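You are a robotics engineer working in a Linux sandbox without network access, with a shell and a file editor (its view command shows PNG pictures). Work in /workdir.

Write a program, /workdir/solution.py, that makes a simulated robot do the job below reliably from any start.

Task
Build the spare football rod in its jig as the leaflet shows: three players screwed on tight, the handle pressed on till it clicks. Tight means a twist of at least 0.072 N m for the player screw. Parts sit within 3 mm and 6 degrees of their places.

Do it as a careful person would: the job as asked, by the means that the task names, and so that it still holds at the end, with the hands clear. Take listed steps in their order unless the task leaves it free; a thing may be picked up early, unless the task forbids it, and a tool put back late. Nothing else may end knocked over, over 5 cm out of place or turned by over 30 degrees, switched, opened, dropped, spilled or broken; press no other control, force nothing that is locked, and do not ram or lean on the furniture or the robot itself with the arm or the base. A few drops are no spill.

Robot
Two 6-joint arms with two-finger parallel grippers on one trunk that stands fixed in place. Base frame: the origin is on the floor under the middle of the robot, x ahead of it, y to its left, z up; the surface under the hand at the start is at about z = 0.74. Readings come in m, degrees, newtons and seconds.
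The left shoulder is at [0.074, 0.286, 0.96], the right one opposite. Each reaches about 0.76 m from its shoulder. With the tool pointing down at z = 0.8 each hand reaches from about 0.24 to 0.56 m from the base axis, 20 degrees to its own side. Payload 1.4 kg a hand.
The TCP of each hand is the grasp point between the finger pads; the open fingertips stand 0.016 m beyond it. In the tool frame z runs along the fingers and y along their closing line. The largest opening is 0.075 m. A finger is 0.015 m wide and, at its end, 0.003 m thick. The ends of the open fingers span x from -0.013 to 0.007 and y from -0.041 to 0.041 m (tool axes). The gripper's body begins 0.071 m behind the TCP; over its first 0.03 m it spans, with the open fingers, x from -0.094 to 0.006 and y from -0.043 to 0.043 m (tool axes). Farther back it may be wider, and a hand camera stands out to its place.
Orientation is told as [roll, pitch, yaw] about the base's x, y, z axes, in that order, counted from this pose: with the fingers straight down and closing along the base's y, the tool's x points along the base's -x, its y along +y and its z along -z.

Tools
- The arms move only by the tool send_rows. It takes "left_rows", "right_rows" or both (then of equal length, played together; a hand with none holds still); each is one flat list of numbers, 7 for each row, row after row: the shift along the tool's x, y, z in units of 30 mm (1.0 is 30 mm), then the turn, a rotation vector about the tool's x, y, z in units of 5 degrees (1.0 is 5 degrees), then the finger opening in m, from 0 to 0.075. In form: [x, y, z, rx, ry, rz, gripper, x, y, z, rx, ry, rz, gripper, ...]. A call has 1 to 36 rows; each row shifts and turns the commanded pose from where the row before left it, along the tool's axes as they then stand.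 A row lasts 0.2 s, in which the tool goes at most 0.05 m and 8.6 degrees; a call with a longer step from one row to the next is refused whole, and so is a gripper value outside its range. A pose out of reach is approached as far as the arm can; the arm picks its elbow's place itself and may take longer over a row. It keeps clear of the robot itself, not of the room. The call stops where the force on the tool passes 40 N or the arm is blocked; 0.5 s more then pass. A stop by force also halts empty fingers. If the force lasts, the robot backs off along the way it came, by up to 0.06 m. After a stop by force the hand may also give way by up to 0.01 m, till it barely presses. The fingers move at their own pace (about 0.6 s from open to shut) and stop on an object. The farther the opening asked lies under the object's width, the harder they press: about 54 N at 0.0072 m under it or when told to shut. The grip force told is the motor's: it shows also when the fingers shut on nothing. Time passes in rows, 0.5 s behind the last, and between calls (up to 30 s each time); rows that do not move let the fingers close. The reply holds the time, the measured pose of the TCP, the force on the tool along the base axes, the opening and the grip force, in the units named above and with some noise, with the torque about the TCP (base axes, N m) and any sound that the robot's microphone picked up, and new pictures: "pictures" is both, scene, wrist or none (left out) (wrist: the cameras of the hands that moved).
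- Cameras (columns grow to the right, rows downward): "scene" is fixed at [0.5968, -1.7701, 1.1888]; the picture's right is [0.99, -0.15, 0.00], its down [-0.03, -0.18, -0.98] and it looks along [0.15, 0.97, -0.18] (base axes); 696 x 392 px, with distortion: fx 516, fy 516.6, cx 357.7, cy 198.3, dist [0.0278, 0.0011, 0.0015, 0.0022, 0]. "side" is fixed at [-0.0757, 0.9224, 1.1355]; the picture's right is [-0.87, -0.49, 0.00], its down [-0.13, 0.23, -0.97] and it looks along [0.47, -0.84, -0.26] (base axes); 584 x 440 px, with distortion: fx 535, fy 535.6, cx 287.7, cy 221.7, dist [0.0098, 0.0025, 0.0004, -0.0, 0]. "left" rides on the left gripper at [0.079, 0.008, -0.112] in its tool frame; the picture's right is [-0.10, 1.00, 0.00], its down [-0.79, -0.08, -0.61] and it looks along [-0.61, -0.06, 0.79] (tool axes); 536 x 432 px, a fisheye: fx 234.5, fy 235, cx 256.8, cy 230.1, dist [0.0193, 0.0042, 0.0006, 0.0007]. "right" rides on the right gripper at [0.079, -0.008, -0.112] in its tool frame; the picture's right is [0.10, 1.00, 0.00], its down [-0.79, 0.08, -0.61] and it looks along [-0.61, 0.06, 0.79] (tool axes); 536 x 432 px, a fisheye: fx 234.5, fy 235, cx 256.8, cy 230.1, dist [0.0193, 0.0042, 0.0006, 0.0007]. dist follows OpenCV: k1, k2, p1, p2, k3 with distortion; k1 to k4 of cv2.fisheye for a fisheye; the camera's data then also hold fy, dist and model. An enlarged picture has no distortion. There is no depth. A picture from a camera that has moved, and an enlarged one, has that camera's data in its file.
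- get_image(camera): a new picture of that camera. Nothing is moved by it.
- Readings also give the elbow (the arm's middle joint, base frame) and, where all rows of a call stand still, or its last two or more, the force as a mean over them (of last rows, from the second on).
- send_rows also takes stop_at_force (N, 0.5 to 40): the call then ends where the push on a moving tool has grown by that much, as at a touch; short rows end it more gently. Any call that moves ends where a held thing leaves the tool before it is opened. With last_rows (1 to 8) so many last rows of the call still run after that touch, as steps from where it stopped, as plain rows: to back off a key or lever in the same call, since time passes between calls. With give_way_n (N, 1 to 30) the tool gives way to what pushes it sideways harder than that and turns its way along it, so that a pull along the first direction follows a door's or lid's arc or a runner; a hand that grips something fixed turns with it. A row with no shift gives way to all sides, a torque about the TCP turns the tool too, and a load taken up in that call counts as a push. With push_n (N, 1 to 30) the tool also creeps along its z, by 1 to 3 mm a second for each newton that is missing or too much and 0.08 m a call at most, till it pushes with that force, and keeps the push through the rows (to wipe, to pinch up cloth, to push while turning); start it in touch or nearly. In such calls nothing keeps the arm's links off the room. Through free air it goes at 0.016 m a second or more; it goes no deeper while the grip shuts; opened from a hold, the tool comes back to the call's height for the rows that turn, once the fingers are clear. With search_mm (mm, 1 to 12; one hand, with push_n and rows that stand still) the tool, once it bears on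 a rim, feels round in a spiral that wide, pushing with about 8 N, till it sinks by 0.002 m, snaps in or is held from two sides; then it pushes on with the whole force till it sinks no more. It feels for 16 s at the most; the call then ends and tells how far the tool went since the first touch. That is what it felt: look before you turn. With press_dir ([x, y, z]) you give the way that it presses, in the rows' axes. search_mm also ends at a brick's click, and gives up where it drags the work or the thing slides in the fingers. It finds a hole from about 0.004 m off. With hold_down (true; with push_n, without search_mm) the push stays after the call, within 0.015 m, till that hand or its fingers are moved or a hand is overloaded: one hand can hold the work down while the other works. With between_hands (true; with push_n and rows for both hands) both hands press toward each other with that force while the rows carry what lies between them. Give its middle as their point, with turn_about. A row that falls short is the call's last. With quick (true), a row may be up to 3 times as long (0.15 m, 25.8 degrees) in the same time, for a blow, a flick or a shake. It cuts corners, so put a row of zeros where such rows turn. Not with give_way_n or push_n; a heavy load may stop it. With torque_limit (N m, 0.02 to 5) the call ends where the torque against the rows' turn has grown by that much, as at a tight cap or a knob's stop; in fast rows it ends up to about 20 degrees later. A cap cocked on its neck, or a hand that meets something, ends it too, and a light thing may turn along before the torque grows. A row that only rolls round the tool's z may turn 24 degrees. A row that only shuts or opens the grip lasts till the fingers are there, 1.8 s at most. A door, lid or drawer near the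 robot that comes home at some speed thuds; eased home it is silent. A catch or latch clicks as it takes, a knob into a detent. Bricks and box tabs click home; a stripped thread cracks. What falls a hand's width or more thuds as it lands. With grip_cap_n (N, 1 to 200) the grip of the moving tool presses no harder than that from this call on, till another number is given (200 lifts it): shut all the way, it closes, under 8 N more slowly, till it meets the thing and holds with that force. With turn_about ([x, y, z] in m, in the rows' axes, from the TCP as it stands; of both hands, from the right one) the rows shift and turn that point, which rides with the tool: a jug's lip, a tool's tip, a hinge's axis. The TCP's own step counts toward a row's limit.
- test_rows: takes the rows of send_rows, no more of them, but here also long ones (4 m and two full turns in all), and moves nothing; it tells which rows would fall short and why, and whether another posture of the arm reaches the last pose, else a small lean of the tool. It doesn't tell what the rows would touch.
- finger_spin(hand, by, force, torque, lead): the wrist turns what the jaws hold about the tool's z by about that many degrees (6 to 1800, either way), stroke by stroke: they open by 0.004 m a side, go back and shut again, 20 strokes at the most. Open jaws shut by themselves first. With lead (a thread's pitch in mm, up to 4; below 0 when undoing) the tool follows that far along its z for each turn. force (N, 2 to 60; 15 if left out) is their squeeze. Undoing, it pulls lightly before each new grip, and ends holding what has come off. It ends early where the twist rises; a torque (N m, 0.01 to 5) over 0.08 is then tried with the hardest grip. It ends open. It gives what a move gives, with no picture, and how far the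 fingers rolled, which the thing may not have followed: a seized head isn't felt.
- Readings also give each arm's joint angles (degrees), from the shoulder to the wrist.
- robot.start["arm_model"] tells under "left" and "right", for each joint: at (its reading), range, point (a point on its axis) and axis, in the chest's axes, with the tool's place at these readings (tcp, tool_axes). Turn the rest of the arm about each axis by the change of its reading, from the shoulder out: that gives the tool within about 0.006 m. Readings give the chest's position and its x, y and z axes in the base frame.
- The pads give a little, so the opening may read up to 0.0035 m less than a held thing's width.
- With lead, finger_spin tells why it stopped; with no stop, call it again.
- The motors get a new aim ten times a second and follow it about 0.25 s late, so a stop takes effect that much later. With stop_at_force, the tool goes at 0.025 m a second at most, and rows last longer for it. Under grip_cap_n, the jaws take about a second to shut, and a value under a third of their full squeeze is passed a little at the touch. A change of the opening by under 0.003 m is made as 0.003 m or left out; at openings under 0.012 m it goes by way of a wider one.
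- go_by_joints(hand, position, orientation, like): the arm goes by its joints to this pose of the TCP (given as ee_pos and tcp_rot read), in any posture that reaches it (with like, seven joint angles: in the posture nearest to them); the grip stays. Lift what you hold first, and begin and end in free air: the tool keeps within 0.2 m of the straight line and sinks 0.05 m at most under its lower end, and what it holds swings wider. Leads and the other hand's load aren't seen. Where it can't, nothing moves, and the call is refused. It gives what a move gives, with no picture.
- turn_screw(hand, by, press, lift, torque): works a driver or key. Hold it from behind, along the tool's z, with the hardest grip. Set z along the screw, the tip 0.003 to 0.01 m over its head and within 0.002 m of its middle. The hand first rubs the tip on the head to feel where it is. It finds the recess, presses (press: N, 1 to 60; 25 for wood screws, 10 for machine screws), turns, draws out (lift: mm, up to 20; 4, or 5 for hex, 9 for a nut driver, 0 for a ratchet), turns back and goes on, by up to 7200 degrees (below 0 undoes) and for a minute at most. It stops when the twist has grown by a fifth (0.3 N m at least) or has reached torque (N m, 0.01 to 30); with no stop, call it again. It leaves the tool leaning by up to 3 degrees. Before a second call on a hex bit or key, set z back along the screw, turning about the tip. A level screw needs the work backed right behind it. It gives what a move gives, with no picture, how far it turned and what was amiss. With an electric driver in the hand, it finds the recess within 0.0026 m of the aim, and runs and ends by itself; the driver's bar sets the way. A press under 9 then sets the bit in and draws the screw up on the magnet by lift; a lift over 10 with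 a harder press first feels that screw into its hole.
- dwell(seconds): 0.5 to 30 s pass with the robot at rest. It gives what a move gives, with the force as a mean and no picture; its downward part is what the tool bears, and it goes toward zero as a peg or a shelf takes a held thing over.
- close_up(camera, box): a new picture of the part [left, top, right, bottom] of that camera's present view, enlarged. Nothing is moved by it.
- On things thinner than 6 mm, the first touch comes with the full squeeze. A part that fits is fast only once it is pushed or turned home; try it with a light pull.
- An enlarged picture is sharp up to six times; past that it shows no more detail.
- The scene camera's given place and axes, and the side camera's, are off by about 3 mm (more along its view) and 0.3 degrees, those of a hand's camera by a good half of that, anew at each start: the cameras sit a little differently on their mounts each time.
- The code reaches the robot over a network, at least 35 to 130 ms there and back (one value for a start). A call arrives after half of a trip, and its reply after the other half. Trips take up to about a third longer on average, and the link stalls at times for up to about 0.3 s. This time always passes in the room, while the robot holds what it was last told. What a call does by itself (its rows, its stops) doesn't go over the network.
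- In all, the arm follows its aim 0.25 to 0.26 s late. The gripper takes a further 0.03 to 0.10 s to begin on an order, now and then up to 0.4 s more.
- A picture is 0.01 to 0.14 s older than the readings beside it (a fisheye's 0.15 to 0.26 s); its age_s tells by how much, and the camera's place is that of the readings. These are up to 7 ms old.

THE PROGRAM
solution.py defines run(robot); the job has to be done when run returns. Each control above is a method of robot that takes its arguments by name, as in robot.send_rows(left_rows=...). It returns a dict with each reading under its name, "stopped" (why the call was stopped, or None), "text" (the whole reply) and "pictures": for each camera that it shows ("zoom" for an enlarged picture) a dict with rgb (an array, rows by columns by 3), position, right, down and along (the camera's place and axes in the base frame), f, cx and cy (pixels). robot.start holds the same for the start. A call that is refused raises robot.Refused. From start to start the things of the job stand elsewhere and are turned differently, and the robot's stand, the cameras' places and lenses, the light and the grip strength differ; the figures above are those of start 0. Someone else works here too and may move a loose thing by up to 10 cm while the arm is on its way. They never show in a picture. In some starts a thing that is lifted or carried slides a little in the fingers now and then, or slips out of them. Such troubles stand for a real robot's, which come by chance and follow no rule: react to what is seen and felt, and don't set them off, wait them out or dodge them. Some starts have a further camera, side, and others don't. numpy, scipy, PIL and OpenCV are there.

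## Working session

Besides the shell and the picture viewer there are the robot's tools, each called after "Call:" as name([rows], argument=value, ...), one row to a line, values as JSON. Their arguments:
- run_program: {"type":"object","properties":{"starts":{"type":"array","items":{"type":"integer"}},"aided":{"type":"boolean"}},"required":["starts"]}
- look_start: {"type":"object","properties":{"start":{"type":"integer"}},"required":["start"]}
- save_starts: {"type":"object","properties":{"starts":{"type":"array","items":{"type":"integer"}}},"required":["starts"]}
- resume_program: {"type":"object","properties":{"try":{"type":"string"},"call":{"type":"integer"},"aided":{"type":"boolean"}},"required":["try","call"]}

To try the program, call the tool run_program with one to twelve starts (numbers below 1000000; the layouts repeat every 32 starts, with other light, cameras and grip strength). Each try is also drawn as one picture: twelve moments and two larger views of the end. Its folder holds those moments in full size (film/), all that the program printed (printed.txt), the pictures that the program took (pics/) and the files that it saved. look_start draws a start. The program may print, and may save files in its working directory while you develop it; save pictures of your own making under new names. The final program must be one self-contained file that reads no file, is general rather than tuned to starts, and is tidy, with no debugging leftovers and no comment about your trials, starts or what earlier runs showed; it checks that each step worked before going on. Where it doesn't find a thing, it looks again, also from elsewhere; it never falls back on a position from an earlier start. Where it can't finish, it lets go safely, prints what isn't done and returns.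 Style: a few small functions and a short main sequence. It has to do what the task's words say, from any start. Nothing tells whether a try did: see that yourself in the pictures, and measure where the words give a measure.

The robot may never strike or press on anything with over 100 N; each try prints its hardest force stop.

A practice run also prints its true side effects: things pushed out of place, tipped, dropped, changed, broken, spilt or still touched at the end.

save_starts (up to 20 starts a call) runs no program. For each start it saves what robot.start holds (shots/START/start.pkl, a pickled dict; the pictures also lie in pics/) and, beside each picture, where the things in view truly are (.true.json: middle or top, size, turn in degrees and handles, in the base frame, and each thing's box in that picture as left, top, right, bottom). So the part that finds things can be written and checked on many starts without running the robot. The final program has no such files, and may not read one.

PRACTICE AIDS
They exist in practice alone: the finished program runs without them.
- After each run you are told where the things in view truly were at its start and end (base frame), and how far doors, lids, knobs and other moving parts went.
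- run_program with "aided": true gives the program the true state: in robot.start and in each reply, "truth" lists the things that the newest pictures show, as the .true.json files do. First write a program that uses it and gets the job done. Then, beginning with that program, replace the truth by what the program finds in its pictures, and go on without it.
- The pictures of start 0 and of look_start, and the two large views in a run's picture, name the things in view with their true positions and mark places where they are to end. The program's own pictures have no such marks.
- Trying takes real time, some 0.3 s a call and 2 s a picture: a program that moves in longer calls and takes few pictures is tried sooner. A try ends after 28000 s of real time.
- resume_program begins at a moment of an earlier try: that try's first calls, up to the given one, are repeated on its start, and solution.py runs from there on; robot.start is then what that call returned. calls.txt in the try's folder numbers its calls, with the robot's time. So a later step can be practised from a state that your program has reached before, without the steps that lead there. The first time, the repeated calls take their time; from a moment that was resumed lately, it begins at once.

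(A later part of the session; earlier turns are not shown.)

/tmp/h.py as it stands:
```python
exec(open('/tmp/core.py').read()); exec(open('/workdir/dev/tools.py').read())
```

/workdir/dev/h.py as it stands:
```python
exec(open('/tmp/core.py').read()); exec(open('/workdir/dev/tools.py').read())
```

```bash
cd /workdir; wc -l src/*.py; cat build.sh; cat /tmp/t1.py
```

```text
  161 src/a_geometry.py
  205 src/b_vision.py
  165 src/c_shapes.py
  241 src/d_arm.py
  131 src/e_bench.py
  228 src/f_find.py
  274 src/g_carry.py
  323 src/h_build.py
   53 src/i_main.py
 1781 total
#!/bin/bash
# build.sh [dev files...]: concatenates the sources (and test hooks) into solution.py
cd /workdir; cat src/*.py "$@" > solution.py; cat src/*.py > /tmp/core.py; python3 -c "import ast;ast.parse(open('solution.py').read())"
exec(open('/workdir/dev/h.py').read())
def note(tag,*a):
    if tag=='block': print('   ',a)
def place_text(T): return str((T[:3,3]*1000).round())+' %.0f'%heading(T)
for run in sys.argv[1:]:
    views,tr=survey_views(run); b=state(run,2); b.things=[t for t in b.things if t.shape in (JIG,HANDLE,SCREWDRIVER)]
    t0=time.time(); find_halves(b,views); find_fixtures(b,views); print(run,len(b.all(BACK)),len(b.all(FRONT)),'%.0f s'%(time.time()-t0))
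```

```bash
cd /workdir; cat src/a_geometry.py src/b_vision.py
```

```text
"""Builds the spare football rod in its jig: back halves, rod, front halves, screws, handle.

Everything is placed in the jig's frame: the origin lies on the rod's line in the middle nest,
x points to the players' heads, y along the rod to the stop and z up. Lengths are in m and angles
in degrees, but shapes are written in mm. Parts are found by fitting their outlines to the hand
cameras' pictures; the jig's outline tells each arm where it truly is.
"""
import collections
import contextlib
import copy
import itertools
import time

import cv2
import numpy as np
from scipy.spatial.transform import Rotation

MM = 0.001
X, Y, Z = np.eye(3)
DOWN = np.diag([-1.0, 1.0, -1.0])
TABLE, BOARD = -44 * MM, -14 * MM
NEAR, FAR = np.array([-0.22, -0.63]), np.array([0.25, 0.53])
BOARD_NEAR, BOARD_FAR = np.array([-0.092, -0.235]), np.array([0.05, 0.29])
NESTS = (190 * MM, 0.0, -190 * MM)


class Trouble(Exception):
    """A step did not work."""


class OutOfReach(Trouble):
    """The arm cannot make a move, and has not begun it."""


# ---------------------------------------------------------------- geometry

def unit(v):
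    v = np.asarray(v, float)
    return v / np.maximum(np.linalg.norm(v, axis=-1, keepdims=True), 1e-12)


def pose(R=np.eye(3), p=(0, 0, 0)):
    T = np.zeros(np.broadcast_shapes(np.shape(R)[:-2], np.shape(p)[:-1]) + (4, 4))
    T[..., :3, :3], T[..., :3, 3], T[..., 3, 3] = R, p, 1
    return T


def shift(x=0, y=0, z=0):
    return pose(p=np.stack(np.broadcast_arrays(x, y, z), -1))


def turn(axis, degrees):
    angle = np.radians(degrees)[..., None, None]
    cross = np.cross(np.eye(3), axis)
    return pose(np.eye(3) + np.sin(angle) * cross + (1 - np.cos(angle)) * cross @ cross)


def inv(T):
    R = np.swapaxes(T[..., :3, :3], -1, -2)
    return pose(R, -(R @ T[..., :3, 3:])[..., 0])


def apply(T, points):
    return np.asarray(points) @ np.swapaxes(T[..., :3, :3], -1, -2) + (T[:3, 3] if T.ndim == 2 else T[..., None, :3, 3])


def twist(move):
    """The pose that a shift and a rotation vector (radians) give."""
    return pose(Rotation.from_rotvec(move[..., 3:]).as_matrix(), move[..., :3])


def untwist(T):
    return np.concatenate([T[..., :3, 3], Rotation.from_matrix(T[..., :3, :3]).as_rotvec()], -1)


def apart(A, B):
    """Distance and angle between two poses."""
    move = untwist(inv(A) @ B)
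    return np.linalg.norm(move[..., :3], axis=-1), np.degrees(np.linalg.norm(move[..., 3:], axis=-1))


def between(A, B, steps):
    """Poses along the straight way from A to B, without A."""
    return A @ twist(np.outer(np.arange(1, steps + 1) / steps, untwist(inv(A) @ B)))


def heading(T):
    return np.degrees(np.arctan2(T[..., 1, 0], T[..., 0, 0]))


def doubt(mm, degrees):
    """The covariance of a pose that is unsure by so much along and about its axes."""
    return np.diag(np.r_[np.ones(3) * mm * MM, np.radians(np.ones(3) * degrees)] ** 2)


def carried(T):
    """The matrix that retells a small move of a frame for the frame that lies at T in it."""
    R = T[:3, :3].T
    return np.block([[R, -R @ np.cross(np.eye(3), T[:3, 3])], [np.zeros((3, 3)), R]])


def round_about(point, radius):
    return np.asarray(point) + radius * np.array([X, -X, Y, -Y])


def upward(T):
    """The steepest way along the jaws' faces."""
    return unit(Z - T[..., 2:3, 1] * T[..., :3, 1])


def hand_at(tip, yaw=0, tilt=0, lean=0):
    """The tool's pose with its fingertips at `tip`; tilt leans it over its camera, lean along its jaws."""
    return pose(p=tip) @ turn(Z, yaw) @ turn(X, lean) @ turn(Y, -np.asarray(tilt)) @ pose(DOWN) @ shift(z=-TIP)


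# ---------------------------------------------------------------- kinematics

TIP = 16 * MM
SHOULDERS = {'left': (0.06, 0.3, 0.96), 'right': (0.06, -0.3, 0.96)}
UPPER, FORE, CRANK = 0.264, np.hypot(0.06, 0.245), np.arctan2(0.06, 0.245)
LINKS = ((Z, (0, 0, 0)), (Y, (0.02, 0, 0)), (Y, (0, 0, UPPER)), (Y, (-0.06, 0, 0.245)), (-X, (0, 0, 0.074)), (Z, (0, 0, 0)))
FLANGE = np.array([0.044, 0, 0.1663])
LIMITS = np.array([[-100, -30, 28, -84, -84, -115], [100, 110, 162, 85, 84, 115]])


def frames(q):
    """The frame of each joint and of the tool, from the shoulder."""
    chain = [np.eye(4)]
    for k, (axis, offset) in enumerate(LINKS):
        chain.append(chain[-1] @ pose(p=offset) @ turn(axis, q[..., k]))
    return chain[1:] + [chain[-1] @ pose(p=FLANGE)]


def forward(q):
    return frames(q)[-1]


def inverse(T):
    """Joint angles for a tool pose told from the shoulder; out of reach, the elbow comes out straight."""
    wrist = T[..., :3, 3] - T[..., :3, :3] @ FLANGE
    yaw = np.degrees(np.arctan2(wrist[..., 1], wrist[..., 0]))
    local = turn(Z, -yaw) @ T
    pitch = np.arctan2(local[..., 0, 2], local[..., 2, 2]) % (2 * np.pi)
    side = np.degrees(np.arcsin(np.clip(local[..., 1, 2], -1, 1)))
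    roll = heading(turn(X, side) @ turn(Y, -np.degrees(pitch)) @ local)
    out = np.hypot(wrist[..., 0], wrist[..., 1]) - 0.02 - 0.074 * np.sin(pitch)
    up = wrist[..., 2] - 0.074 * np.cos(pitch)
    bend = np.arccos(np.clip((out ** 2 + up ** 2 - UPPER ** 2 - FORE ** 2) / (2 * UPPER * FORE), -1, 1))
    shoulder = np.degrees(np.arctan2(out, up) - np.arctan2(FORE * np.sin(bend), UPPER + FORE * np.cos(bend)))
    elbow = np.degrees(bend + CRANK)
    return np.stack([yaw, shoulder, elbow, np.degrees(pitch) - shoulder - elbow, side, roll], -1)


def jacobian(q):
    """The tool's small moves, in its own axes, for a degree of each joint."""
    return untwist(inv(forward(q)) @ forward(q + 0.01 * np.eye(6))).T / 0.01


def spare(q):
    """How many degrees the joints keep from their limits."""
    return np.minimum(q - LIMITS[0], LIMITS[1] - q).min(-1)


# ---------------------------------------------------------------- outlines and how they are fitted

ANY, DARK, LIGHT = (0, 0, 0), (-.58, -.58, -.58), (.58, .58, .58)
BLUE, WARM, RED = (-.9, -.2, .5), (.7, 0, -.7), (.5, -.9, -.4)


class Shape:
    """A thing's edges and solid boxes. An edge point holds its place, its tangent, the normals of the two
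    faces that meet there, the radius of their fillet and how the thing's colour differs from what lies behind."""

    def __init__(self, step=2.0):
        self.step, self.rows, self.solids, self.dark = step, np.zeros((0, 16)), [], []

    def add(self, points, tangent, n1, n2, radius, tone):
        columns = [points * MM, tangent, n1, n2, [radius * MM], tone]
        self.rows = np.vstack([self.rows, np.hstack([np.broadcast_to(c, (len(points), np.shape(c)[-1])) for c in columns])])

    def edge(self, a, b, n1, n2, radius=0, tone=ANY, step=None):
        a, b = np.array(a, float), np.array(b, float)
        n = max(1, int(np.linalg.norm(b - a) / (step or self.step) + 0.37))
        self.add(a + np.outer((np.arange(n) + 0.5) / n, b - a), unit(b - a), unit(n1), unit(n2), radius, tone)

    def solid(self, a, b, inset=0):
        self.solids.append(np.array([np.minimum(a, b) + inset, np.maximum(a, b) - inset]) * MM)

    def box(self, a, b, radius=0, tone=ANY, step=None):
        self.solid(a, b, 0.35 * radius)
        if tone == DARK:
            self.dark.append(self.solids[-1])
        corner = np.array([np.minimum(a, b) + radius, np.maximum(a, b) - radius], float)
        for (j, k), sj, sk in itertools.product(((1, 2), (2, 0), (0, 1)), (0, 1), (0, 1)):
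            ends = corner.copy()
            ends[:, j], ends[:, k] = corner[sj, j], corner[sk, k]
            self.edge(*ends, np.eye(3)[j] * (2 * sj - 1), np.eye(3)[k] * (2 * sk - 1), radius, tone, step)

    def ring(self, centre, radius, normal=Z, tone=ANY, n=16, hole=False):
        """The rim of a round face, or of a hole in a face."""
        u = unit(np.cross(normal, (0.3, 0.5, 0.7)))
        angle = np.arange(n)[:, None] * 2 * np.pi / n
        out = np.cos(angle) * u + np.sin(angle) * np.cross(normal, u)
        self.add(centre + radius * out, np.cross(normal, out), normal, unit(normal + 0.01 * out) if hole else out, 0, tone)

    def tube(self, a, b, radius, tone=ANY, step=None):
        u = unit(np.cross(np.subtract(b, a), (0.3, 0.5, 0.7)))
        v = np.cross(unit(np.subtract(b, a)), u)
        for n1, n2 in ((u, v), (v, -u), (-u, -v), (-v, u)):
            self.edge(a, b, n1, n2, radius, tone, step)


def project(lens, points):
    """The pixels of points that are told in the camera's own axes."""
    off = np.maximum(np.linalg.norm(points[..., :2], axis=-1, keepdims=True), 1e-9)
    if lens.get('model') == 'fisheye':
        angle = np.arctan2(off, points[..., 2:])
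        out = angle * np.polyval(np.r_[lens['dist'][::-1], 1], angle ** 2)
    else:
        out = off / np.maximum(points[..., 2:], MM)
    return points[..., :2] / off * out * (lens['f'], lens.get('fy', lens['f'])) + (lens['cx'], lens['cy'])


def sample(image, pixels):
    return cv2.remap(image, pixels.astype(np.float32), None, cv2.INTER_LINEAR, borderMode=cv2.BORDER_REPLICATE)


class View:
    """A picture, the pose `eye` of its camera, and the pixels that the hand leaves `free`."""

    def __init__(self, picture, eye):
        self.lens, self.eye, self.marks = picture, eye, None
        self.rgb = picture['rgb'].astype(np.float32)
        self.free = np.zeros(self.rgb.shape[:2], np.uint8)
        self.free[3:-3, 3:-3] = 1

    def project(self, points):
        return project(self.lens, (points - self.eye[:3, 3]) @ self.eye[:3, :3])

    def sees(self, pixels):
        rows, columns = self.free.shape
        return self.free[np.clip(pixels[..., 1], 0, rows - 1).astype(int), np.clip(pixels[..., 0], 0, columns - 1).astype(int)] > 0

    def cover(self, points, margin):
        """Leaves out what the hull of these points hides."""
        hull = cv2.convexHull(np.clip(self.project(points), -3000, 3000).astype(np.int32))
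        cv2.fillConvexPoly(self.free, hull, 0)
        cv2.polylines(self.free, [hull], True, 0, 2 * margin)

    def without(self, things, floor=TABLE):
        """A copy that also leaves out what these things cover; what makes up the floor itself covers nothing."""
        view = copy.copy(self)
        view.free = self.free.copy()
        for T, (low, high) in ((T, solid) for shape, T in things for solid in shape.solids):
            points = apply(T, grid(low - 3 * MM, high + 3 * MM, 0.05))
            ahead = apply(inv(self.eye), points)[:, 2] > 0.03
            if ahead.any() and points[:, 2].max() > floor + 4 * MM:
                view.cover(points[ahead], 1)
        return view

    def plan(self, low, high, z, step):
        """The level plane at z as seen from above: its points, their colours and which of them are in view."""
        x, y = np.meshgrid(np.arange(low[0], high[0], step), np.arange(low[1], high[1], step), indexing='ij')
        points = np.stack([x, y, np.full(x.shape, z)], -1)
        pixels = self.project(points)
        return points, sample(self.rgb, pixels), self.sees(pixels)


def behind(points, eye, solids, inset):
    """Which of the points one of the boxes hides from the eye."""
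    if not len(solids):
        return np.zeros(len(points), bool)
    t = (np.array(solids) + [[inset], [-inset]] - points[:, None, None]) / ((eye - points)[:, None, None] + 1e-12)
    near, far = t.min(2).max(2), t.max(2).min(2)
    return ((near < far) & (far > 0) & (near < 1)).any(1)


def outline(view, shape, T, others=()):
    """The edge points that show when the shape lies at T: place on the shape, pixel, outward normal, tone."""
    eye = apply(inv(T), view.eye[:3, 3])
    rows = shape.rows[view.sees(view.project(apply(T, shape.rows[:, :3])))]
    points, tangent, n1, n2, radius, tone = np.split(rows, [3, 6, 9, 12, 13], 1)
    ray = unit(eye - points)
    f1, f2 = (n1 * ray).sum(1), (n2 * ray).sum(1)
    rim, hole = f1 * f2 < 0, ((n1 * n2).sum(1) > 0.99) & (f1 > 0.15)
    crease = (np.minimum(f1, f2) > 0.12) & (radius[:, 0] == 0)
    out = unit(np.cross(tangent, ray))
    out *= np.sign((out * np.where(hole[:, None], n2 - n1, n1 + n2)).sum(1, keepdims=True) + 1e-15)
    points = points + radius * out
    pixels = view.project(apply(T, points))
    normal = unit(view.project(apply(T, points + 0.1 * MM * tangent)) - pixels)[:, ::-1] * (1, -1)
    normal *= np.sign((normal * (view.project(apply(T, points + 0.1 * MM * out)) - pixels)).sum(1, keepdims=True))
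    keep = (rim | hole | crease) & view.sees(pixels) & (np.abs((ray * tangent).sum(1)) < 0.96)
    keep[keep] = ~behind(points[keep], eye, shape.solids, 0.25 * MM)
    black = keep & (tone == DARK).all(1) & ~hole
    keep[black] = ~behind((points + 0.6 * MM * out)[black], (points - 0.03 * ray)[black], shape.dark, 0)
    for other, place in others:
        keep[keep] = ~behind(apply(inv(place) @ T, points[keep]), apply(inv(place), view.eye[:3, 3]), other.solids, -0.5 * MM)
    return points[keep], pixels[keep], normal[keep], (tone * (rim | hole)[:, None])[keep]


def motion(view, T, points, pixels):
    """How the points' pixels follow each of the six small moves of the shape."""
    return np.moveaxis(view.project(apply(T @ twist(np.eye(6) * 1e-5), points)) - pixels, 0, -1) / 1e-5


def contrast(step, tone):
    """How much a colour step, inside less outside, looks like the edge that is expected."""
    return np.where(tone.any(-1), np.maximum((step * tone).sum(-1), 0), 0.7 * np.linalg.norm(step, axis=-1))


def search(view, shape, T, unsure, others=(), tries=1500):
    """Places a shape roughly: ever narrower random tries, scored on ever sharper copies of the picture."""
    rng = np.random.default_rng(0)
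    seen = outline(view, shape, T, others)
    if len(seen[0]) < 10:
        return T
    pick = rng.permutation(len(seen[0]))[:160]
    points, pixels, normal, tone = (part[pick] for part in seen)
    spread = np.linalg.cholesky(unsure)
    follow = motion(view, T, points, pixels) @ spread
    width = np.sqrt((follow ** 2).sum((1, 2)).mean() / 2)
    moves = np.vstack([np.zeros(6), rng.normal(size=(tries, 6))])
    for shrink in (0.4, 0.2, 0.1, 0.05):
        blur = float(np.clip(width * shrink * 0.5, 1.2, 7))
        image = cv2.GaussianBlur(view.rgb, (0, 0), blur * 0.7)
        at = pixels + np.einsum('nij,mj->mni', follow, moves)
        strength = contrast(sample(image, at - blur * normal) - sample(image, at + blur * normal), tone)
        best = moves[np.argsort(0.003 * (moves ** 2).sum(1) - (strength / (strength + 40)).mean(1))[:15]]
        moves = np.vstack([best, best[rng.integers(15, size=tries // 2)] + rng.normal(size=(tries // 2, 6)) * shrink])
    return T @ twist(spread @ best[0])


def peaks(view, pixels, normal, tone, reach):
    """The edges of the picture that lie across each outline point: their offsets and strengths (0 to 1)."""
    k = np.arange(-reach - 2, reach + 3)
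    line = pixels[:, None] + k[:, None] * normal[:, None]
    colour = sum(sample(view.rgb, line + side * normal[:, None, ::-1] * (1, -1)) for side in (-1.5, 0, 1.5)) / 3
    step = contrast(colour[:, :-2] - colour[:, 2:], tone[:, None])
    before, here, after = step[:, :-2], step[:, 1:-1], step[:, 2:]
    top = (here >= before) & (here > after) & (here > 4)
    offset = k[2:-2] + 0.5 * (after - before) / np.maximum(2 * here - before - after, 1e-6)
    return top * offset, top * here / (here + 15) * np.sqrt(here / (here.max(1, keepdims=True) + 1e-6))


def fit(view, shape, T, unsure, others=(), rough=True):
    """Places a shape on the picture's edges. Gives its pose, the share of its outline that was found,
    and the information that the picture holds about the pose."""
    start, prior = T, np.linalg.inv(unsure)
    if rough:
        T = search(view, shape, T, unsure, others)
    for reach in (8, 5, 3):
        points, pixels, normal, tone = outline(view, shape, T, others)
        if len(points) < 10:
            return start, 0.0, np.zeros((6, 6))
        follow = np.einsum('ni,nij->nj', normal, motion(view, T, points, pixels))
        offset, strength = peaks(view, pixels, normal, tone, reach)
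        gone, move = untwist(inv(start) @ T), np.zeros(6)
        for width in np.geomspace(reach * 0.6, max(0.6, reach * 0.2), 6):
            weight = strength * np.exp(-0.5 * ((offset - (follow @ move)[:, None]) / width) ** 2)
            weight /= (weight.sum(1, keepdims=True) + 0.15) * max(1.0, width) ** 2
            information = follow.T * weight.sum(1) @ follow
            move = np.linalg.solve(information + prior, follow.T @ (weight * offset).sum(1) - prior @ gone)
        T = T @ twist(move)
    found = ((np.abs(offset - (follow @ move)[:, None]) < 1.3) & (strength > 0.25)).any(1)
    return T, found.mean(), information
```

```bash
cd /workdir; cat src/c_shapes.py src/d_arm.py
```

```text
# ---------------------------------------------------------------- the things' shapes

def jig_shape():
    shape = Shape(3)
    for y in np.array(NESTS) / MM:
        for side in (1, -1):
            shape.box((-21.9, y + side * 15.5, -14), (22.45, y + side * 20.4, -8.75), 0.9, DARK)
            shape.box((17.55, y + side * 11.4, -14), (22.45, y + side * 15.5, -8.75), 0.9, DARK)
            shape.box((-76.55, y + side * 11.5, -14), (-62.15, y + side * 15.95, -2.75), 0.9, DARK)
        shape.box((-81.45, y - 15.95, -14), (-76.55, y + 15.95, -2.75), 0.9, DARK)
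        shape.box((-76.55, y - 11, -14), (-58, y + 11, -8), 0.7, DARK)
    for y in (-222, 246):
        shape.solid((-93, y, -44), (50, y + 32, -32))
    shape.box((-92, -234.9, -32), (50, 289.9, -14), 1.6, ANY, 6)
    shape.box((-19.8, 270.8, -14), (20, 287.9, 13.8), 1.5, WARM)
    return shape


def half_shape(up):
    """A player's front (up = 1) or back (-1) half, from the rod's line on its parting face, head to x."""
    shape, top = Shape(), up * 14
    shape.box((-76, -10.9, 0), (-61.4, 10.9, up * 8), 0.2, DARK)
    shape.box((-61.4, -7.75, 0), (-37.1, 7.75, up * 6.6), 1.4, BLUE)
    shape.box((-37.1, -12.5, 0), (-22.2, 12.5, up * 10.5), 1.7, LIGHT)
    shape.solid((-22.2, -15, up * 8.2), (17, 15, top))
    shape.solid((17, -8, 0), (34, 8, up * 7))
    for x, out in ((-22.2, -X), (17, X)):
        groove = out[0] * 8.2
        shape.solid((x, -15, 0), (groove, 15, top))
        shape.edge((x, -15, 0), (x, 15, 0), out, -up * Z, 0, BLUE)
        shape.edge((x, -15, top), (x, 15, top), out, up * Z, 0, BLUE)
        shape.edge((groove, -15, 0), (groove, 15, 0), -out, -up * Z)
        for side in (1, -1):
            shape.edge((x, side * 15, 0), (x, side * 15, top), out, side * Y, 0, BLUE)
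            shape.edge((x, side * 15, 0), (groove, side * 15, 0), -up * Z, side * Y, 0, BLUE)
    for side in (1, -1):
        shape.edge((-22.2, side * 15, top), (17, side * 15, top), up * Z, side * Y, 0, BLUE)
    if up > 0:
        shape.ring((0, 0, 14), 2.7, Z, DARK, 16, hole=True)
        for x, out in ((-18.7, -X), (-13.4, X)):
            shape.edge((x, -14, 14), (x, 14, 14), Z, Z + 0.01 * out, 0, LIGHT, 1.5)
    else:
        shape.ring((0, 0, -7.7), 3.8, Z, WARM, 16, hole=True)
        shape.ring((26.1, 0, 0), 9.85, Z, ANY, 24)
    return shape


def handle_shape():
    """The handle, from its middle, with the bore to x."""
    shape = Shape(3)
    sides = turn(X, np.arange(-1, 8) * 45.0)[:, :3, 1]
    corners = turn(X, np.arange(9) * 45.0 - 22.5)[:, :3, 1] / np.cos(np.pi / 8)
    for before, side, a, b in zip(sides, sides[1:], corners, corners[1:]):
        shape.edge(15.6 * a - 45.9 * X, 15.6 * a + 48.1 * X, before, side, 0, WARM, 5)
        for out, length, radius in ((X, 48.1, 14.2), (-X, 45.9, 12)):
            shape.edge(15.6 * a + length * out, 15.6 * b + length * out, side, side + out, 0, WARM)
            shape.edge(radius * a + 50 * out, radius * b + 50 * out, out, side + out, 0, WARM)
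    shape.solid((-47, -15, -6.4), (47, 15, 6.4))
    shape.solid((-47, -10.9, -10.9), (47, 10.9, 10.9))
    shape.solid((-47, -6.4, -15), (47, 6.4, 15))
    return shape


def rod_shape():
    """The rod, from its middle hole, with the plain end to x. It mirrors the room: only its holes and its ring show well."""
    shape = Shape(1.5)
    shape.solid((-330, -7.4, -3), (270, 7.4, 3))
    shape.solid((-330, -5.6, -5.6), (270, 5.6, 5.6))
    shape.solid((-330, -3, -7.4), (270, 3, 7.4))
    shape.tube((-284.6, 0, 0), (-274.7, 0, 0), 8, RED)
    out = turn(X, np.arange(0, 360, 12.0))[:, :3, 1]
    for x, away in ((-284.6, -X), (-274.7, X)):
        shape.add(x * X + 8 * out, np.cross(X, out), out, unit(out + 0.01 * away), 0, RED)
    away = turn(Z, np.arange(0, 360, 15.0))[:, :3, 0]
    out = away * Y * 3 / 8 + np.sqrt(1 - (away[:, 1:2] * 3 / 8) ** 2) * Z
    for x in np.array(NESTS) / MM:
        shape.add(8 * out + (x + 3 * away) * X, unit(np.cross(out, away)), out, unit(out + 0.01 * away), 0, ANY)
    return shape


def end_shape():
    """The end of the rod that stands out of the jig, in the jig's frame."""
    shape = Shape(2)
    shape.tube((0, -328.5, 0), (0, -240, 0), 8)
    shape.tube((0, -284.6, 0), (0, -274.7, 0), 8, RED, 0.7)
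    shape.ring((0, -330, 0), 6.8, -Y, ANY, 48)
    out = turn(Y, np.arange(0, 360, 8.0))[:, :3, 0]
    for y, away in ((-284.6, -Y), (-274.7, Y)):
        shape.add(y * Y + 8 * out, np.cross(Y, out), out, unit(out + 0.01 * away), 0, RED)
    return shape


def rest_shape(shape):
    """Adds the rod's rest to a shape, in the frame of the rod that lies in it."""
    shape.box((-230, -16, -22), (170, 16, -18), 1.5, WARM, 4)
    for x, side in itertools.product((-230, 150), (1, -1)):
        shape.box((x, side * 8, -18), (x + 20, side * 16, 0.9), 0.5, WARM)
    return shape


def screw_shape():
    """A screw, from the top of its head, with the tip to x."""
    shape = Shape(1)
    shape.tube((1, 0, 0), (4, 0, 0), 4.45, ANY, 0.5)
    shape.tube((4.5, 0, 0), (30.3, 0, 0), 2.4, ANY, 0.7)
    for x, radius, normal in ((0, 3.4, -X), (4, 4.45, X), (31, 1.85, X)):
        shape.ring((x, 0, 0), radius, normal, ANY, 24)
    shape.solid((0.3, -3.3, -3.3), (3.9, 3.3, 3.3))
    shape.solid((4, -1.8, -1.8), (30.8, 1.8, 1.8))
    return shape


def block_shape(*boxes, tone=WARM):
    shape = Shape(4)
    for low, high in boxes:
        shape.box(low, high, 0, tone)
    return shape


def tips_shape(opening):
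    """The fingertips as the hand's own camera sees them."""
    shape = Shape(1)
    for side in (1, -1):
        y = side * opening / MM / 2
        shape.edge((6, y + side * 3, 14), (6, y + side * 6.5, -10), X, side * Y, 0, DARK)
        shape.edge((6, y + side * 0.5, 16), (6, y + side * 2.5, 16), X, Z, 0, DARK, 0.25)
        shape.edge((-8, y, 13), (-30, y, -9), -side * Y, Z - X, 0, DARK)
    return shape


JIG, BACK, FRONT, HANDLE, SCREW = jig_shape(), half_shape(-1), half_shape(1), handle_shape(), screw_shape()
ROD_HOME = turn(Z, 90)
ROD, ROD_END, ROD_REST, RESTING_ROD = rod_shape(), end_shape(), rest_shape(Shape()), rest_shape(rod_shape())
SCREW_BLOCK = block_shape(((-20, -50, -20), (20, 50, 0)))
TOOL_BLOCK = block_shape(((-52, -35, -70), (52, 35, 0)))
TOOL_BLOCK.solid((-30, -30, 0), (30, 30, 165))
SCREWDRIVER = block_shape(((-50, -17, -15), (55, 17, 17)), ((55, -7, -15), (160, 7, 4)))
LEAFLET = block_shape(*(((20 * k, -260, 0), (200, 260, 35 * k + 25)) for k in range(8)))
UNSEEN = block_shape(((-300, -750, 0), (250, 650, 40)), ((230, -750, 0), (400, 650, 270)), ((0, -560, 0), (130, -400, 235)))
FINGER = np.array([(x, y, z) for z, back, thick in ((16, -6, 3), (-12, -34, 6.5), (-45, -70, 19), (-71, -94, 30))
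                   for x in (6, back) for y in (0, thick)]) * MM
PALM = np.array(list(itertools.product((-94, 6), (-62, 62), (-71, -130)))) * MM
CAMERA = np.array([79, 0, -112]) * MM


def grid(low, high, step):
    """Points on the faces of a box."""
    points = np.array(list(itertools.product(*(np.linspace(a, b, int(np.ceil((b - a) / step)) + 1) for a, b in zip(low, high)))))
    return points[(np.isclose(points, low) | np.isclose(points, high)).any(1)]


def finger_skin(heights):
    back, thick = (np.interp(-np.array(heights) * MM, -FINGER[3::4, 2], FINGER[3::4, k]) for k in (0, 1))
    return np.array([(x, y, z * MM) for z, b, t in zip(heights, back, thick) for x in np.linspace(6 * MM, b, 4) for y in (0, t)])


BLADE, SHANK = finger_skin((16, 13, 10, 6, 2, -3, -8, -14)), finger_skin(range(-21, -70, -9))
WRIST = np.vstack([grid(PALM.min(0), PALM.max(0), 0.034), grid((-0.075, -0.03, -0.2), (-0.013, 0.03, -0.13), 0.035),
                   CAMERA + grid((-0.012, -0.02, -0.012), (0.012, 0.02, 0.012), 0.024), CAMERA - (0.04, 0, 0)])


def finger(side, opening, points=FINGER):
    return (points + opening / 2 * Y) * (1, side, 1)


# ---------------------------------------------------------------- an arm

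STICTION = np.array([0.28, 0.85, 0.5, 0.35, 0.45, 0.45])
PLAY = np.array([0.18, 0, 0, 0, 0, 0.2])
STIFFNESS = np.array([80, 80, 70, 20, 10, 10])
FLAT = np.array([1, 1, 0, 0, 0, 1])
SHAKE = np.array([0, 0, 0, 0, 1.5, 1.5])
DRIFT = doubt(1.0, 0.4)
STRIDE = np.array([1.5, 1.5, 1.5, 2.5, 2.5, 3.5])
BASE, OFFSET, SAG, MOUNT, REST = (slice(a, b) for a, b in ((0, 3), (3, 9), (9, 12), (12, 18), (18, 24)))


def camera_axes(picture):
    return Rotation.from_matrix(np.array([picture['right'], picture['down'], picture['along']]).T).as_matrix()


def yielding(q, load):
    """How far the joints yield when the tool exerts a load: a force, and the point on the tool where it acts."""
    force = load[0] @ forward(q)[:3, :3]
    return np.degrees(np.degrees(np.r_[force, np.cross(load[1], force)] @ jacobian(q)) / STIFFNESS)


class Arm:
    """An arm with its camera. Its readings are off, so a Kalman filter, fed with views of the jig and the fingers,
    keeps an `error`: the shoulder's place, the joints' offsets and sag, the camera's seat, and a rest that drifts."""

    def __init__(self, robot, hand):
        self.robot, self.hand, self.opening, self.parked = robot, hand, 0.075, False
        self.side, self.heard = 1 if hand == 'left' else -1, ''
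        self.held, self.hold, self.wide = None, np.eye(4), 0.075
        self.error = np.r_[np.subtract(SHOULDERS[hand], (0.5, 0.15, 0.74 - TABLE)), np.zeros(6), 0.15, 0.5, 0.8, np.zeros(12)]
        self.unsure = np.diag(np.r_[0.1, 0.1, 0.005, 1, 1, 1, 3, 3, 3, 0.3, 0.4, 0.4,
                                    np.diag(doubt((2, 2, 3), 0.35)) ** 0.5, np.diag(DRIFT) ** 0.5] ** 2)
        self.q, self.slack = None, np.zeros(6)
        self.read(robot.start)
        self.command, self.aim, self.load = forward(self.q), self.q, np.zeros((2, 3))
        self.lens = robot.start['pictures'][hand]
        self.seat = pose(self.told[:3, :3].T @ camera_axes(self.lens), CAMERA + self.side * 7.7 * MM * Y)

    def call(self, control, **arguments):
        try:
            reply = getattr(self.robot, control)(**arguments)
        except self.robot.Refused as refusal:
            raise Trouble('the robot refused: %s' % refusal)
        self.heard += str(reply.get('heard') or '')
        return reply

    def read(self, reply):
        self.reply, self.width = reply, reply[self.hand + '_grip_width']
        R = Rotation.from_euler('xyz', reply[self.hand + '_tcp_rot'], degrees=True).as_matrix()
        self.told = pose(R @ DOWN, reply[self.hand + '_ee_pos'])
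        q = inverse(pose(p=-np.array(SHOULDERS[self.hand])) @ self.told)
        if self.q is not None:
            self.slack = np.clip(self.slack - (q - self.q), -PLAY, PLAY)
            distance, angle = apart(forward(self.q), forward(q))
            keep = np.r_[np.ones(18), np.full(6, np.exp(-(distance + angle * 0.003) / 0.2))]
            self.error *= keep
            self.unsure *= np.outer(keep, keep)
            self.unsure[REST, REST] += DRIFT * (1 - keep[-1] ** 2) + doubt(0.2, 0.05)
        self.q = q
        self.carry()

    def carry(self):
        if self.held:
            self.held.T = self.tool @ self.hold

    def bend(self, q, error):
        """What the joints' true angles have beyond their readings."""
        return error[..., OFFSET] + error[..., SAG] * np.sin(np.radians(q[..., 1:4].cumsum(-1))) @ np.eye(6)[1:4]

    def at(self, q, error=None):
        """Where the tool truly is at these readings."""
        error = self.error if error is None else error
        return pose(p=error[..., BASE]) @ forward(q + self.bend(q, error)) @ twist(error[..., REST])

    def joints(self, T):
        """The readings at which the tool truly is at T."""
        q = inverse(pose(p=-self.error[BASE]) @ T @ inv(twist(self.error[REST])))
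        return q - self.bend(q - self.bend(q, self.error), self.error)

    @property
    def tool(self):
        return self.at(self.q + self.slack)

    def mount(self, error):
        return self.seat @ twist(error[..., MOUNT])

    def camera(self, error):
        return self.at(self.q + self.slack, error) @ self.mount(error)

    def effect(self, shown):
        """How a pose that depends on `error` follows each part of it."""
        return untwist(inv(shown(self.error)) @ shown(self.error + 1e-6 * np.eye(24))).T / 1e-6

    def doubt_of(self, T):
        """How unsure the arm is of where a thing that lies at T shows in its pictures."""
        effect = self.effect(lambda error: inv(self.camera(error)) @ T)
        return effect @ self.unsure @ effect.T

    def learn(self, shown, seen, information):
        """Takes in the pose `seen` that a picture gives for what `shown` works out from the error."""
        noise = np.linalg.inv(information + np.linalg.inv(doubt(1000, 300))) + doubt(0.1, 0.05)
        before = self.error.copy()
        for _ in range(3):
            effect = self.effect(shown)
            gain = self.unsure @ effect.T @ np.linalg.inv(effect @ self.unsure @ effect.T + noise)
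            self.error = before + gain @ (untwist(inv(shown(self.error)) @ seen) + effect @ (self.error - before))
        self.unsure -= gain @ effect @ self.unsure
        self.carry()

    def reaches(self, q):
        """Whether these readings keep within the joints' ranges and off the beam under the shoulders."""
        x, _, z = np.moveaxis(apply(forward(q), [(-0.044, 0, -0.06), CAMERA]), -1, 0)
        return (spare(q) > 0) & (np.hypot(x + 0.01, np.maximum(z + 0.182, 0)) > (0.205, 0.15)).all(-1)

    def rows(self, way):
        """The rows that lead the commanded pose through these poses. The robot rounds each; the next makes up for it."""
        rows, command = [], self.command
        for goal in way:
            distance, angle = apart(command, goal)
            for T in between(command, goal, int(max(distance / 0.048, angle / 8.4)) + 1):
                move = untwist(inv(command) @ T)
                move = np.r_[move[:3].round(4), np.radians(np.degrees(move[3:]).round(2))]
                command = command @ twist(move)
                rows.append((np.r_[move[:3] / 0.03, np.degrees(move[3:]) / 5, self.opening], command))
        return rows

    def send(self, aims, opening=None, load=None, **options):
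        """Commands joint angles, one after the other, ahead by as much as the joints yield to the load, which changes evenly."""
        self.opening = self.opening if opening is None else opening
        aims = np.atleast_2d(aims)
        loads = np.linspace(self.load, self.load if load is None else load, len(aims) + 1)[1:]
        rows = self.rows(forward(aims + [yielding(*both) for both in zip(aims, loads)]))
        if spare(aims).min() < min(-2.5, spare(self.aim) - 1):
            raise OutOfReach('a pose is out of reach')
        for first in range(0, len(rows), 36):
            numbers, commands = map(np.array, zip(*rows[first:first + 36]))
            order = {self.hand + '_rows': numbers.ravel().tolist()}
            if apart(self.command, commands)[0].max() > 0.03 and 'fall short' in self.call('test_rows', **order)['text']:
                raise OutOfReach('the arm cannot go that way')
            self.read(self.call('send_rows', **order, **options))
            self.command, self.load = commands[-1], loads[-1]
            self.aim = aims[-1] if first + 36 >= len(rows) else self.q
            if self.reply['stopped']:
                reason = self.reply['stopped']
                self.relax()
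                raise Trouble('the arm was stopped: %s' % reason)
            if self.held and self.width < 2 * MM:
                raise Trouble('it slipped out of the hand')

    def relax(self):
        """Commands the very pose that is read."""
        self.command, self.aim, self.load = forward(self.q), self.q, np.zeros((2, 3))
        self.read(self.call('go_by_joints', hand=self.hand, position=self.reply[self.hand + '_ee_pos'],
                            orientation=self.reply[self.hand + '_tcp_rot']))

    def follow(self, way, **options):
        """Goes through these readings, each joint commanded ahead by as much as it sticks."""
        aims, lead, rest = [], np.clip(self.aim - self.q, -STICTION, STICTION), self.q + self.slack
        for q in way:
            moving = np.abs(q - rest) > 0.1
            lead = np.where(moving, np.sign(q - rest) * (0.9 * STICTION + PLAY), lead)
            rest = np.where(moving, q, rest)
            aims.append(q + lead)
        self.send(aims, **options)

    def glide(self, T, step=0.012):
        """Goes straight to T."""
        distance, angle = apart(self.tool, T)
        self.follow(self.joints(between(self.tool, T, int(max(distance / step, angle / 5)) + 1)))

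    def peck(self, goal, hold, back):
        """Backs off and comes afresh, always in the same manner, so that the frame at `hold` on the tool misses the goal
        by much the same each time; gives that miss. The first joint is too coarse for small steps: the wrist stands in."""
        q, top = (self.joints(pose(p=step) @ goal @ inv(hold)) for step in (0 * back, back))
        lead = np.where(np.abs(q - top) > 0.3, 0.8 * np.sign(q - top) * STICTION, -0.17 * SHAKE)
        gap = self.q[0] + self.slack[0] - q[0]
        if abs(gap) < 0.35 and lead[0] == 0:
            follow = carried(hold) @ jacobian(q) * np.array([[1], [1], [1], [0.02], [0.02], [0.05]])
            step = np.r_[self.aim[0] - q[0], -gap * np.linalg.lstsq(follow[:, 1:], follow[:, 0], rcond=None)[0]]
        else:
            step = np.eye(6)[0] * -np.sign(gap) * (lead[0] == 0) * (0.8 * STICTION + PLAY)
        way = [top - lead + SHAKE] * 2 + [top - lead] * 2 + list(np.linspace(top, q, 5)[1:] + lead)
        self.send(way + step)
        return untwist(inv(goal) @ self.tool @ hold)

    def land(self, T, tolerance, touch=False):
        """Brings the tool to T, within the tolerance if a few tries do it; with `touch`, its fingertips feel for the table there."""
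        tip, miss = pose(T[:3, :3].T, TIP * Z), np.zeros(6)
        learnt = FLAT if touch else np.ones(6)
        for gain in (0.7, 0.5, 0.4, 0.3, 0.3, 0.3):
            miss += gain * learnt * (self.peck(T @ tip @ twist(-miss) @ shift(z=-5 * MM * touch), tip, 20 * MM * upward(T)) - miss)
            if np.linalg.norm((untwist(inv(T @ tip) @ self.tool @ tip) * learnt)[:3]) < tolerance:
                break

    def grip(self, opening):
        self.send([self.aim] * 3, opening)

    def look(self, points=None, margin=12):
        """The camera's whole picture, or an enlarged one of these points."""
        time.sleep(0.25)
        if points is None:
            picture = self.call('get_image', camera=self.hand)['pictures'][self.hand]
        else:
            size = np.array(self.lens['rgb'].shape[1::-1])
            pixels = np.clip(project(self.lens, apply(inv(self.camera(self.error)), points)), 0, size)
            half = np.clip(np.ptp(pixels, axis=0).max() / 2 + margin, 40, 150)
            middle = np.clip((pixels.min(0) + pixels.max(0)) / 2, half * 0.8, size - half * 0.8)
            box = np.clip([middle - half, middle + half], 0, size).astype(int).ravel().tolist()
            picture = self.call('close_up', camera=self.hand, box=box)['pictures']['zoom']
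        aside = pose((self.told @ self.seat)[:3, :3].T @ camera_axes(picture))
        view = View(picture, self.camera(self.error) @ aside)
        view.aside, margin = aside, int(picture['f'] / 90) + 1
        for side, k in itertools.product((1, -1), (0, 4, 8)):
            view.cover(apply(self.tool, finger(side, self.width)[k:k + 8]), margin)
        view.cover(apply(self.tool, PALM), margin)
        return view

    def fix(self, view, others=(), shape=JIG, guess=np.eye(4), unsure=None):
        """Finds the jig in the view and learns from it where the tool is; says whether that worked."""
        unsure = 2 * self.doubt_of(np.eye(4)) if unsure is None else unsure
        if len(outline(view, shape, guess, others)[0]) < 35:
            return False
        seen, share, information = fit(view, shape, guess, unsure, others)
        note('fix', view, Thing(shape, guess), seen, share)
        if share < 0.55:
            return False
        self.learn(lambda error: inv(self.camera(error)), inv(self.camera(self.error)) @ seen, information / 4)
        view.eye = self.camera(self.error) @ view.aside
        return True

    def find_fingers(self):
        """Learns from the open fingertips how the camera truly sits on the hand."""
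        view = self.look(apply(self.tool, [(0, side * 0.045, z) for side in (1, -1) for z in (TIP, -0.02)]))
        view.free[3:-3, 3:-3] = 1
        seen, share, information = fit(view, tips_shape(self.width), self.tool, doubt(2, 0.3))
        if share > 0.6:
            self.learn(lambda error: inv(self.mount(error)), inv(self.camera(self.error)) @ seen, information / 16)
        return share > 0.6
```

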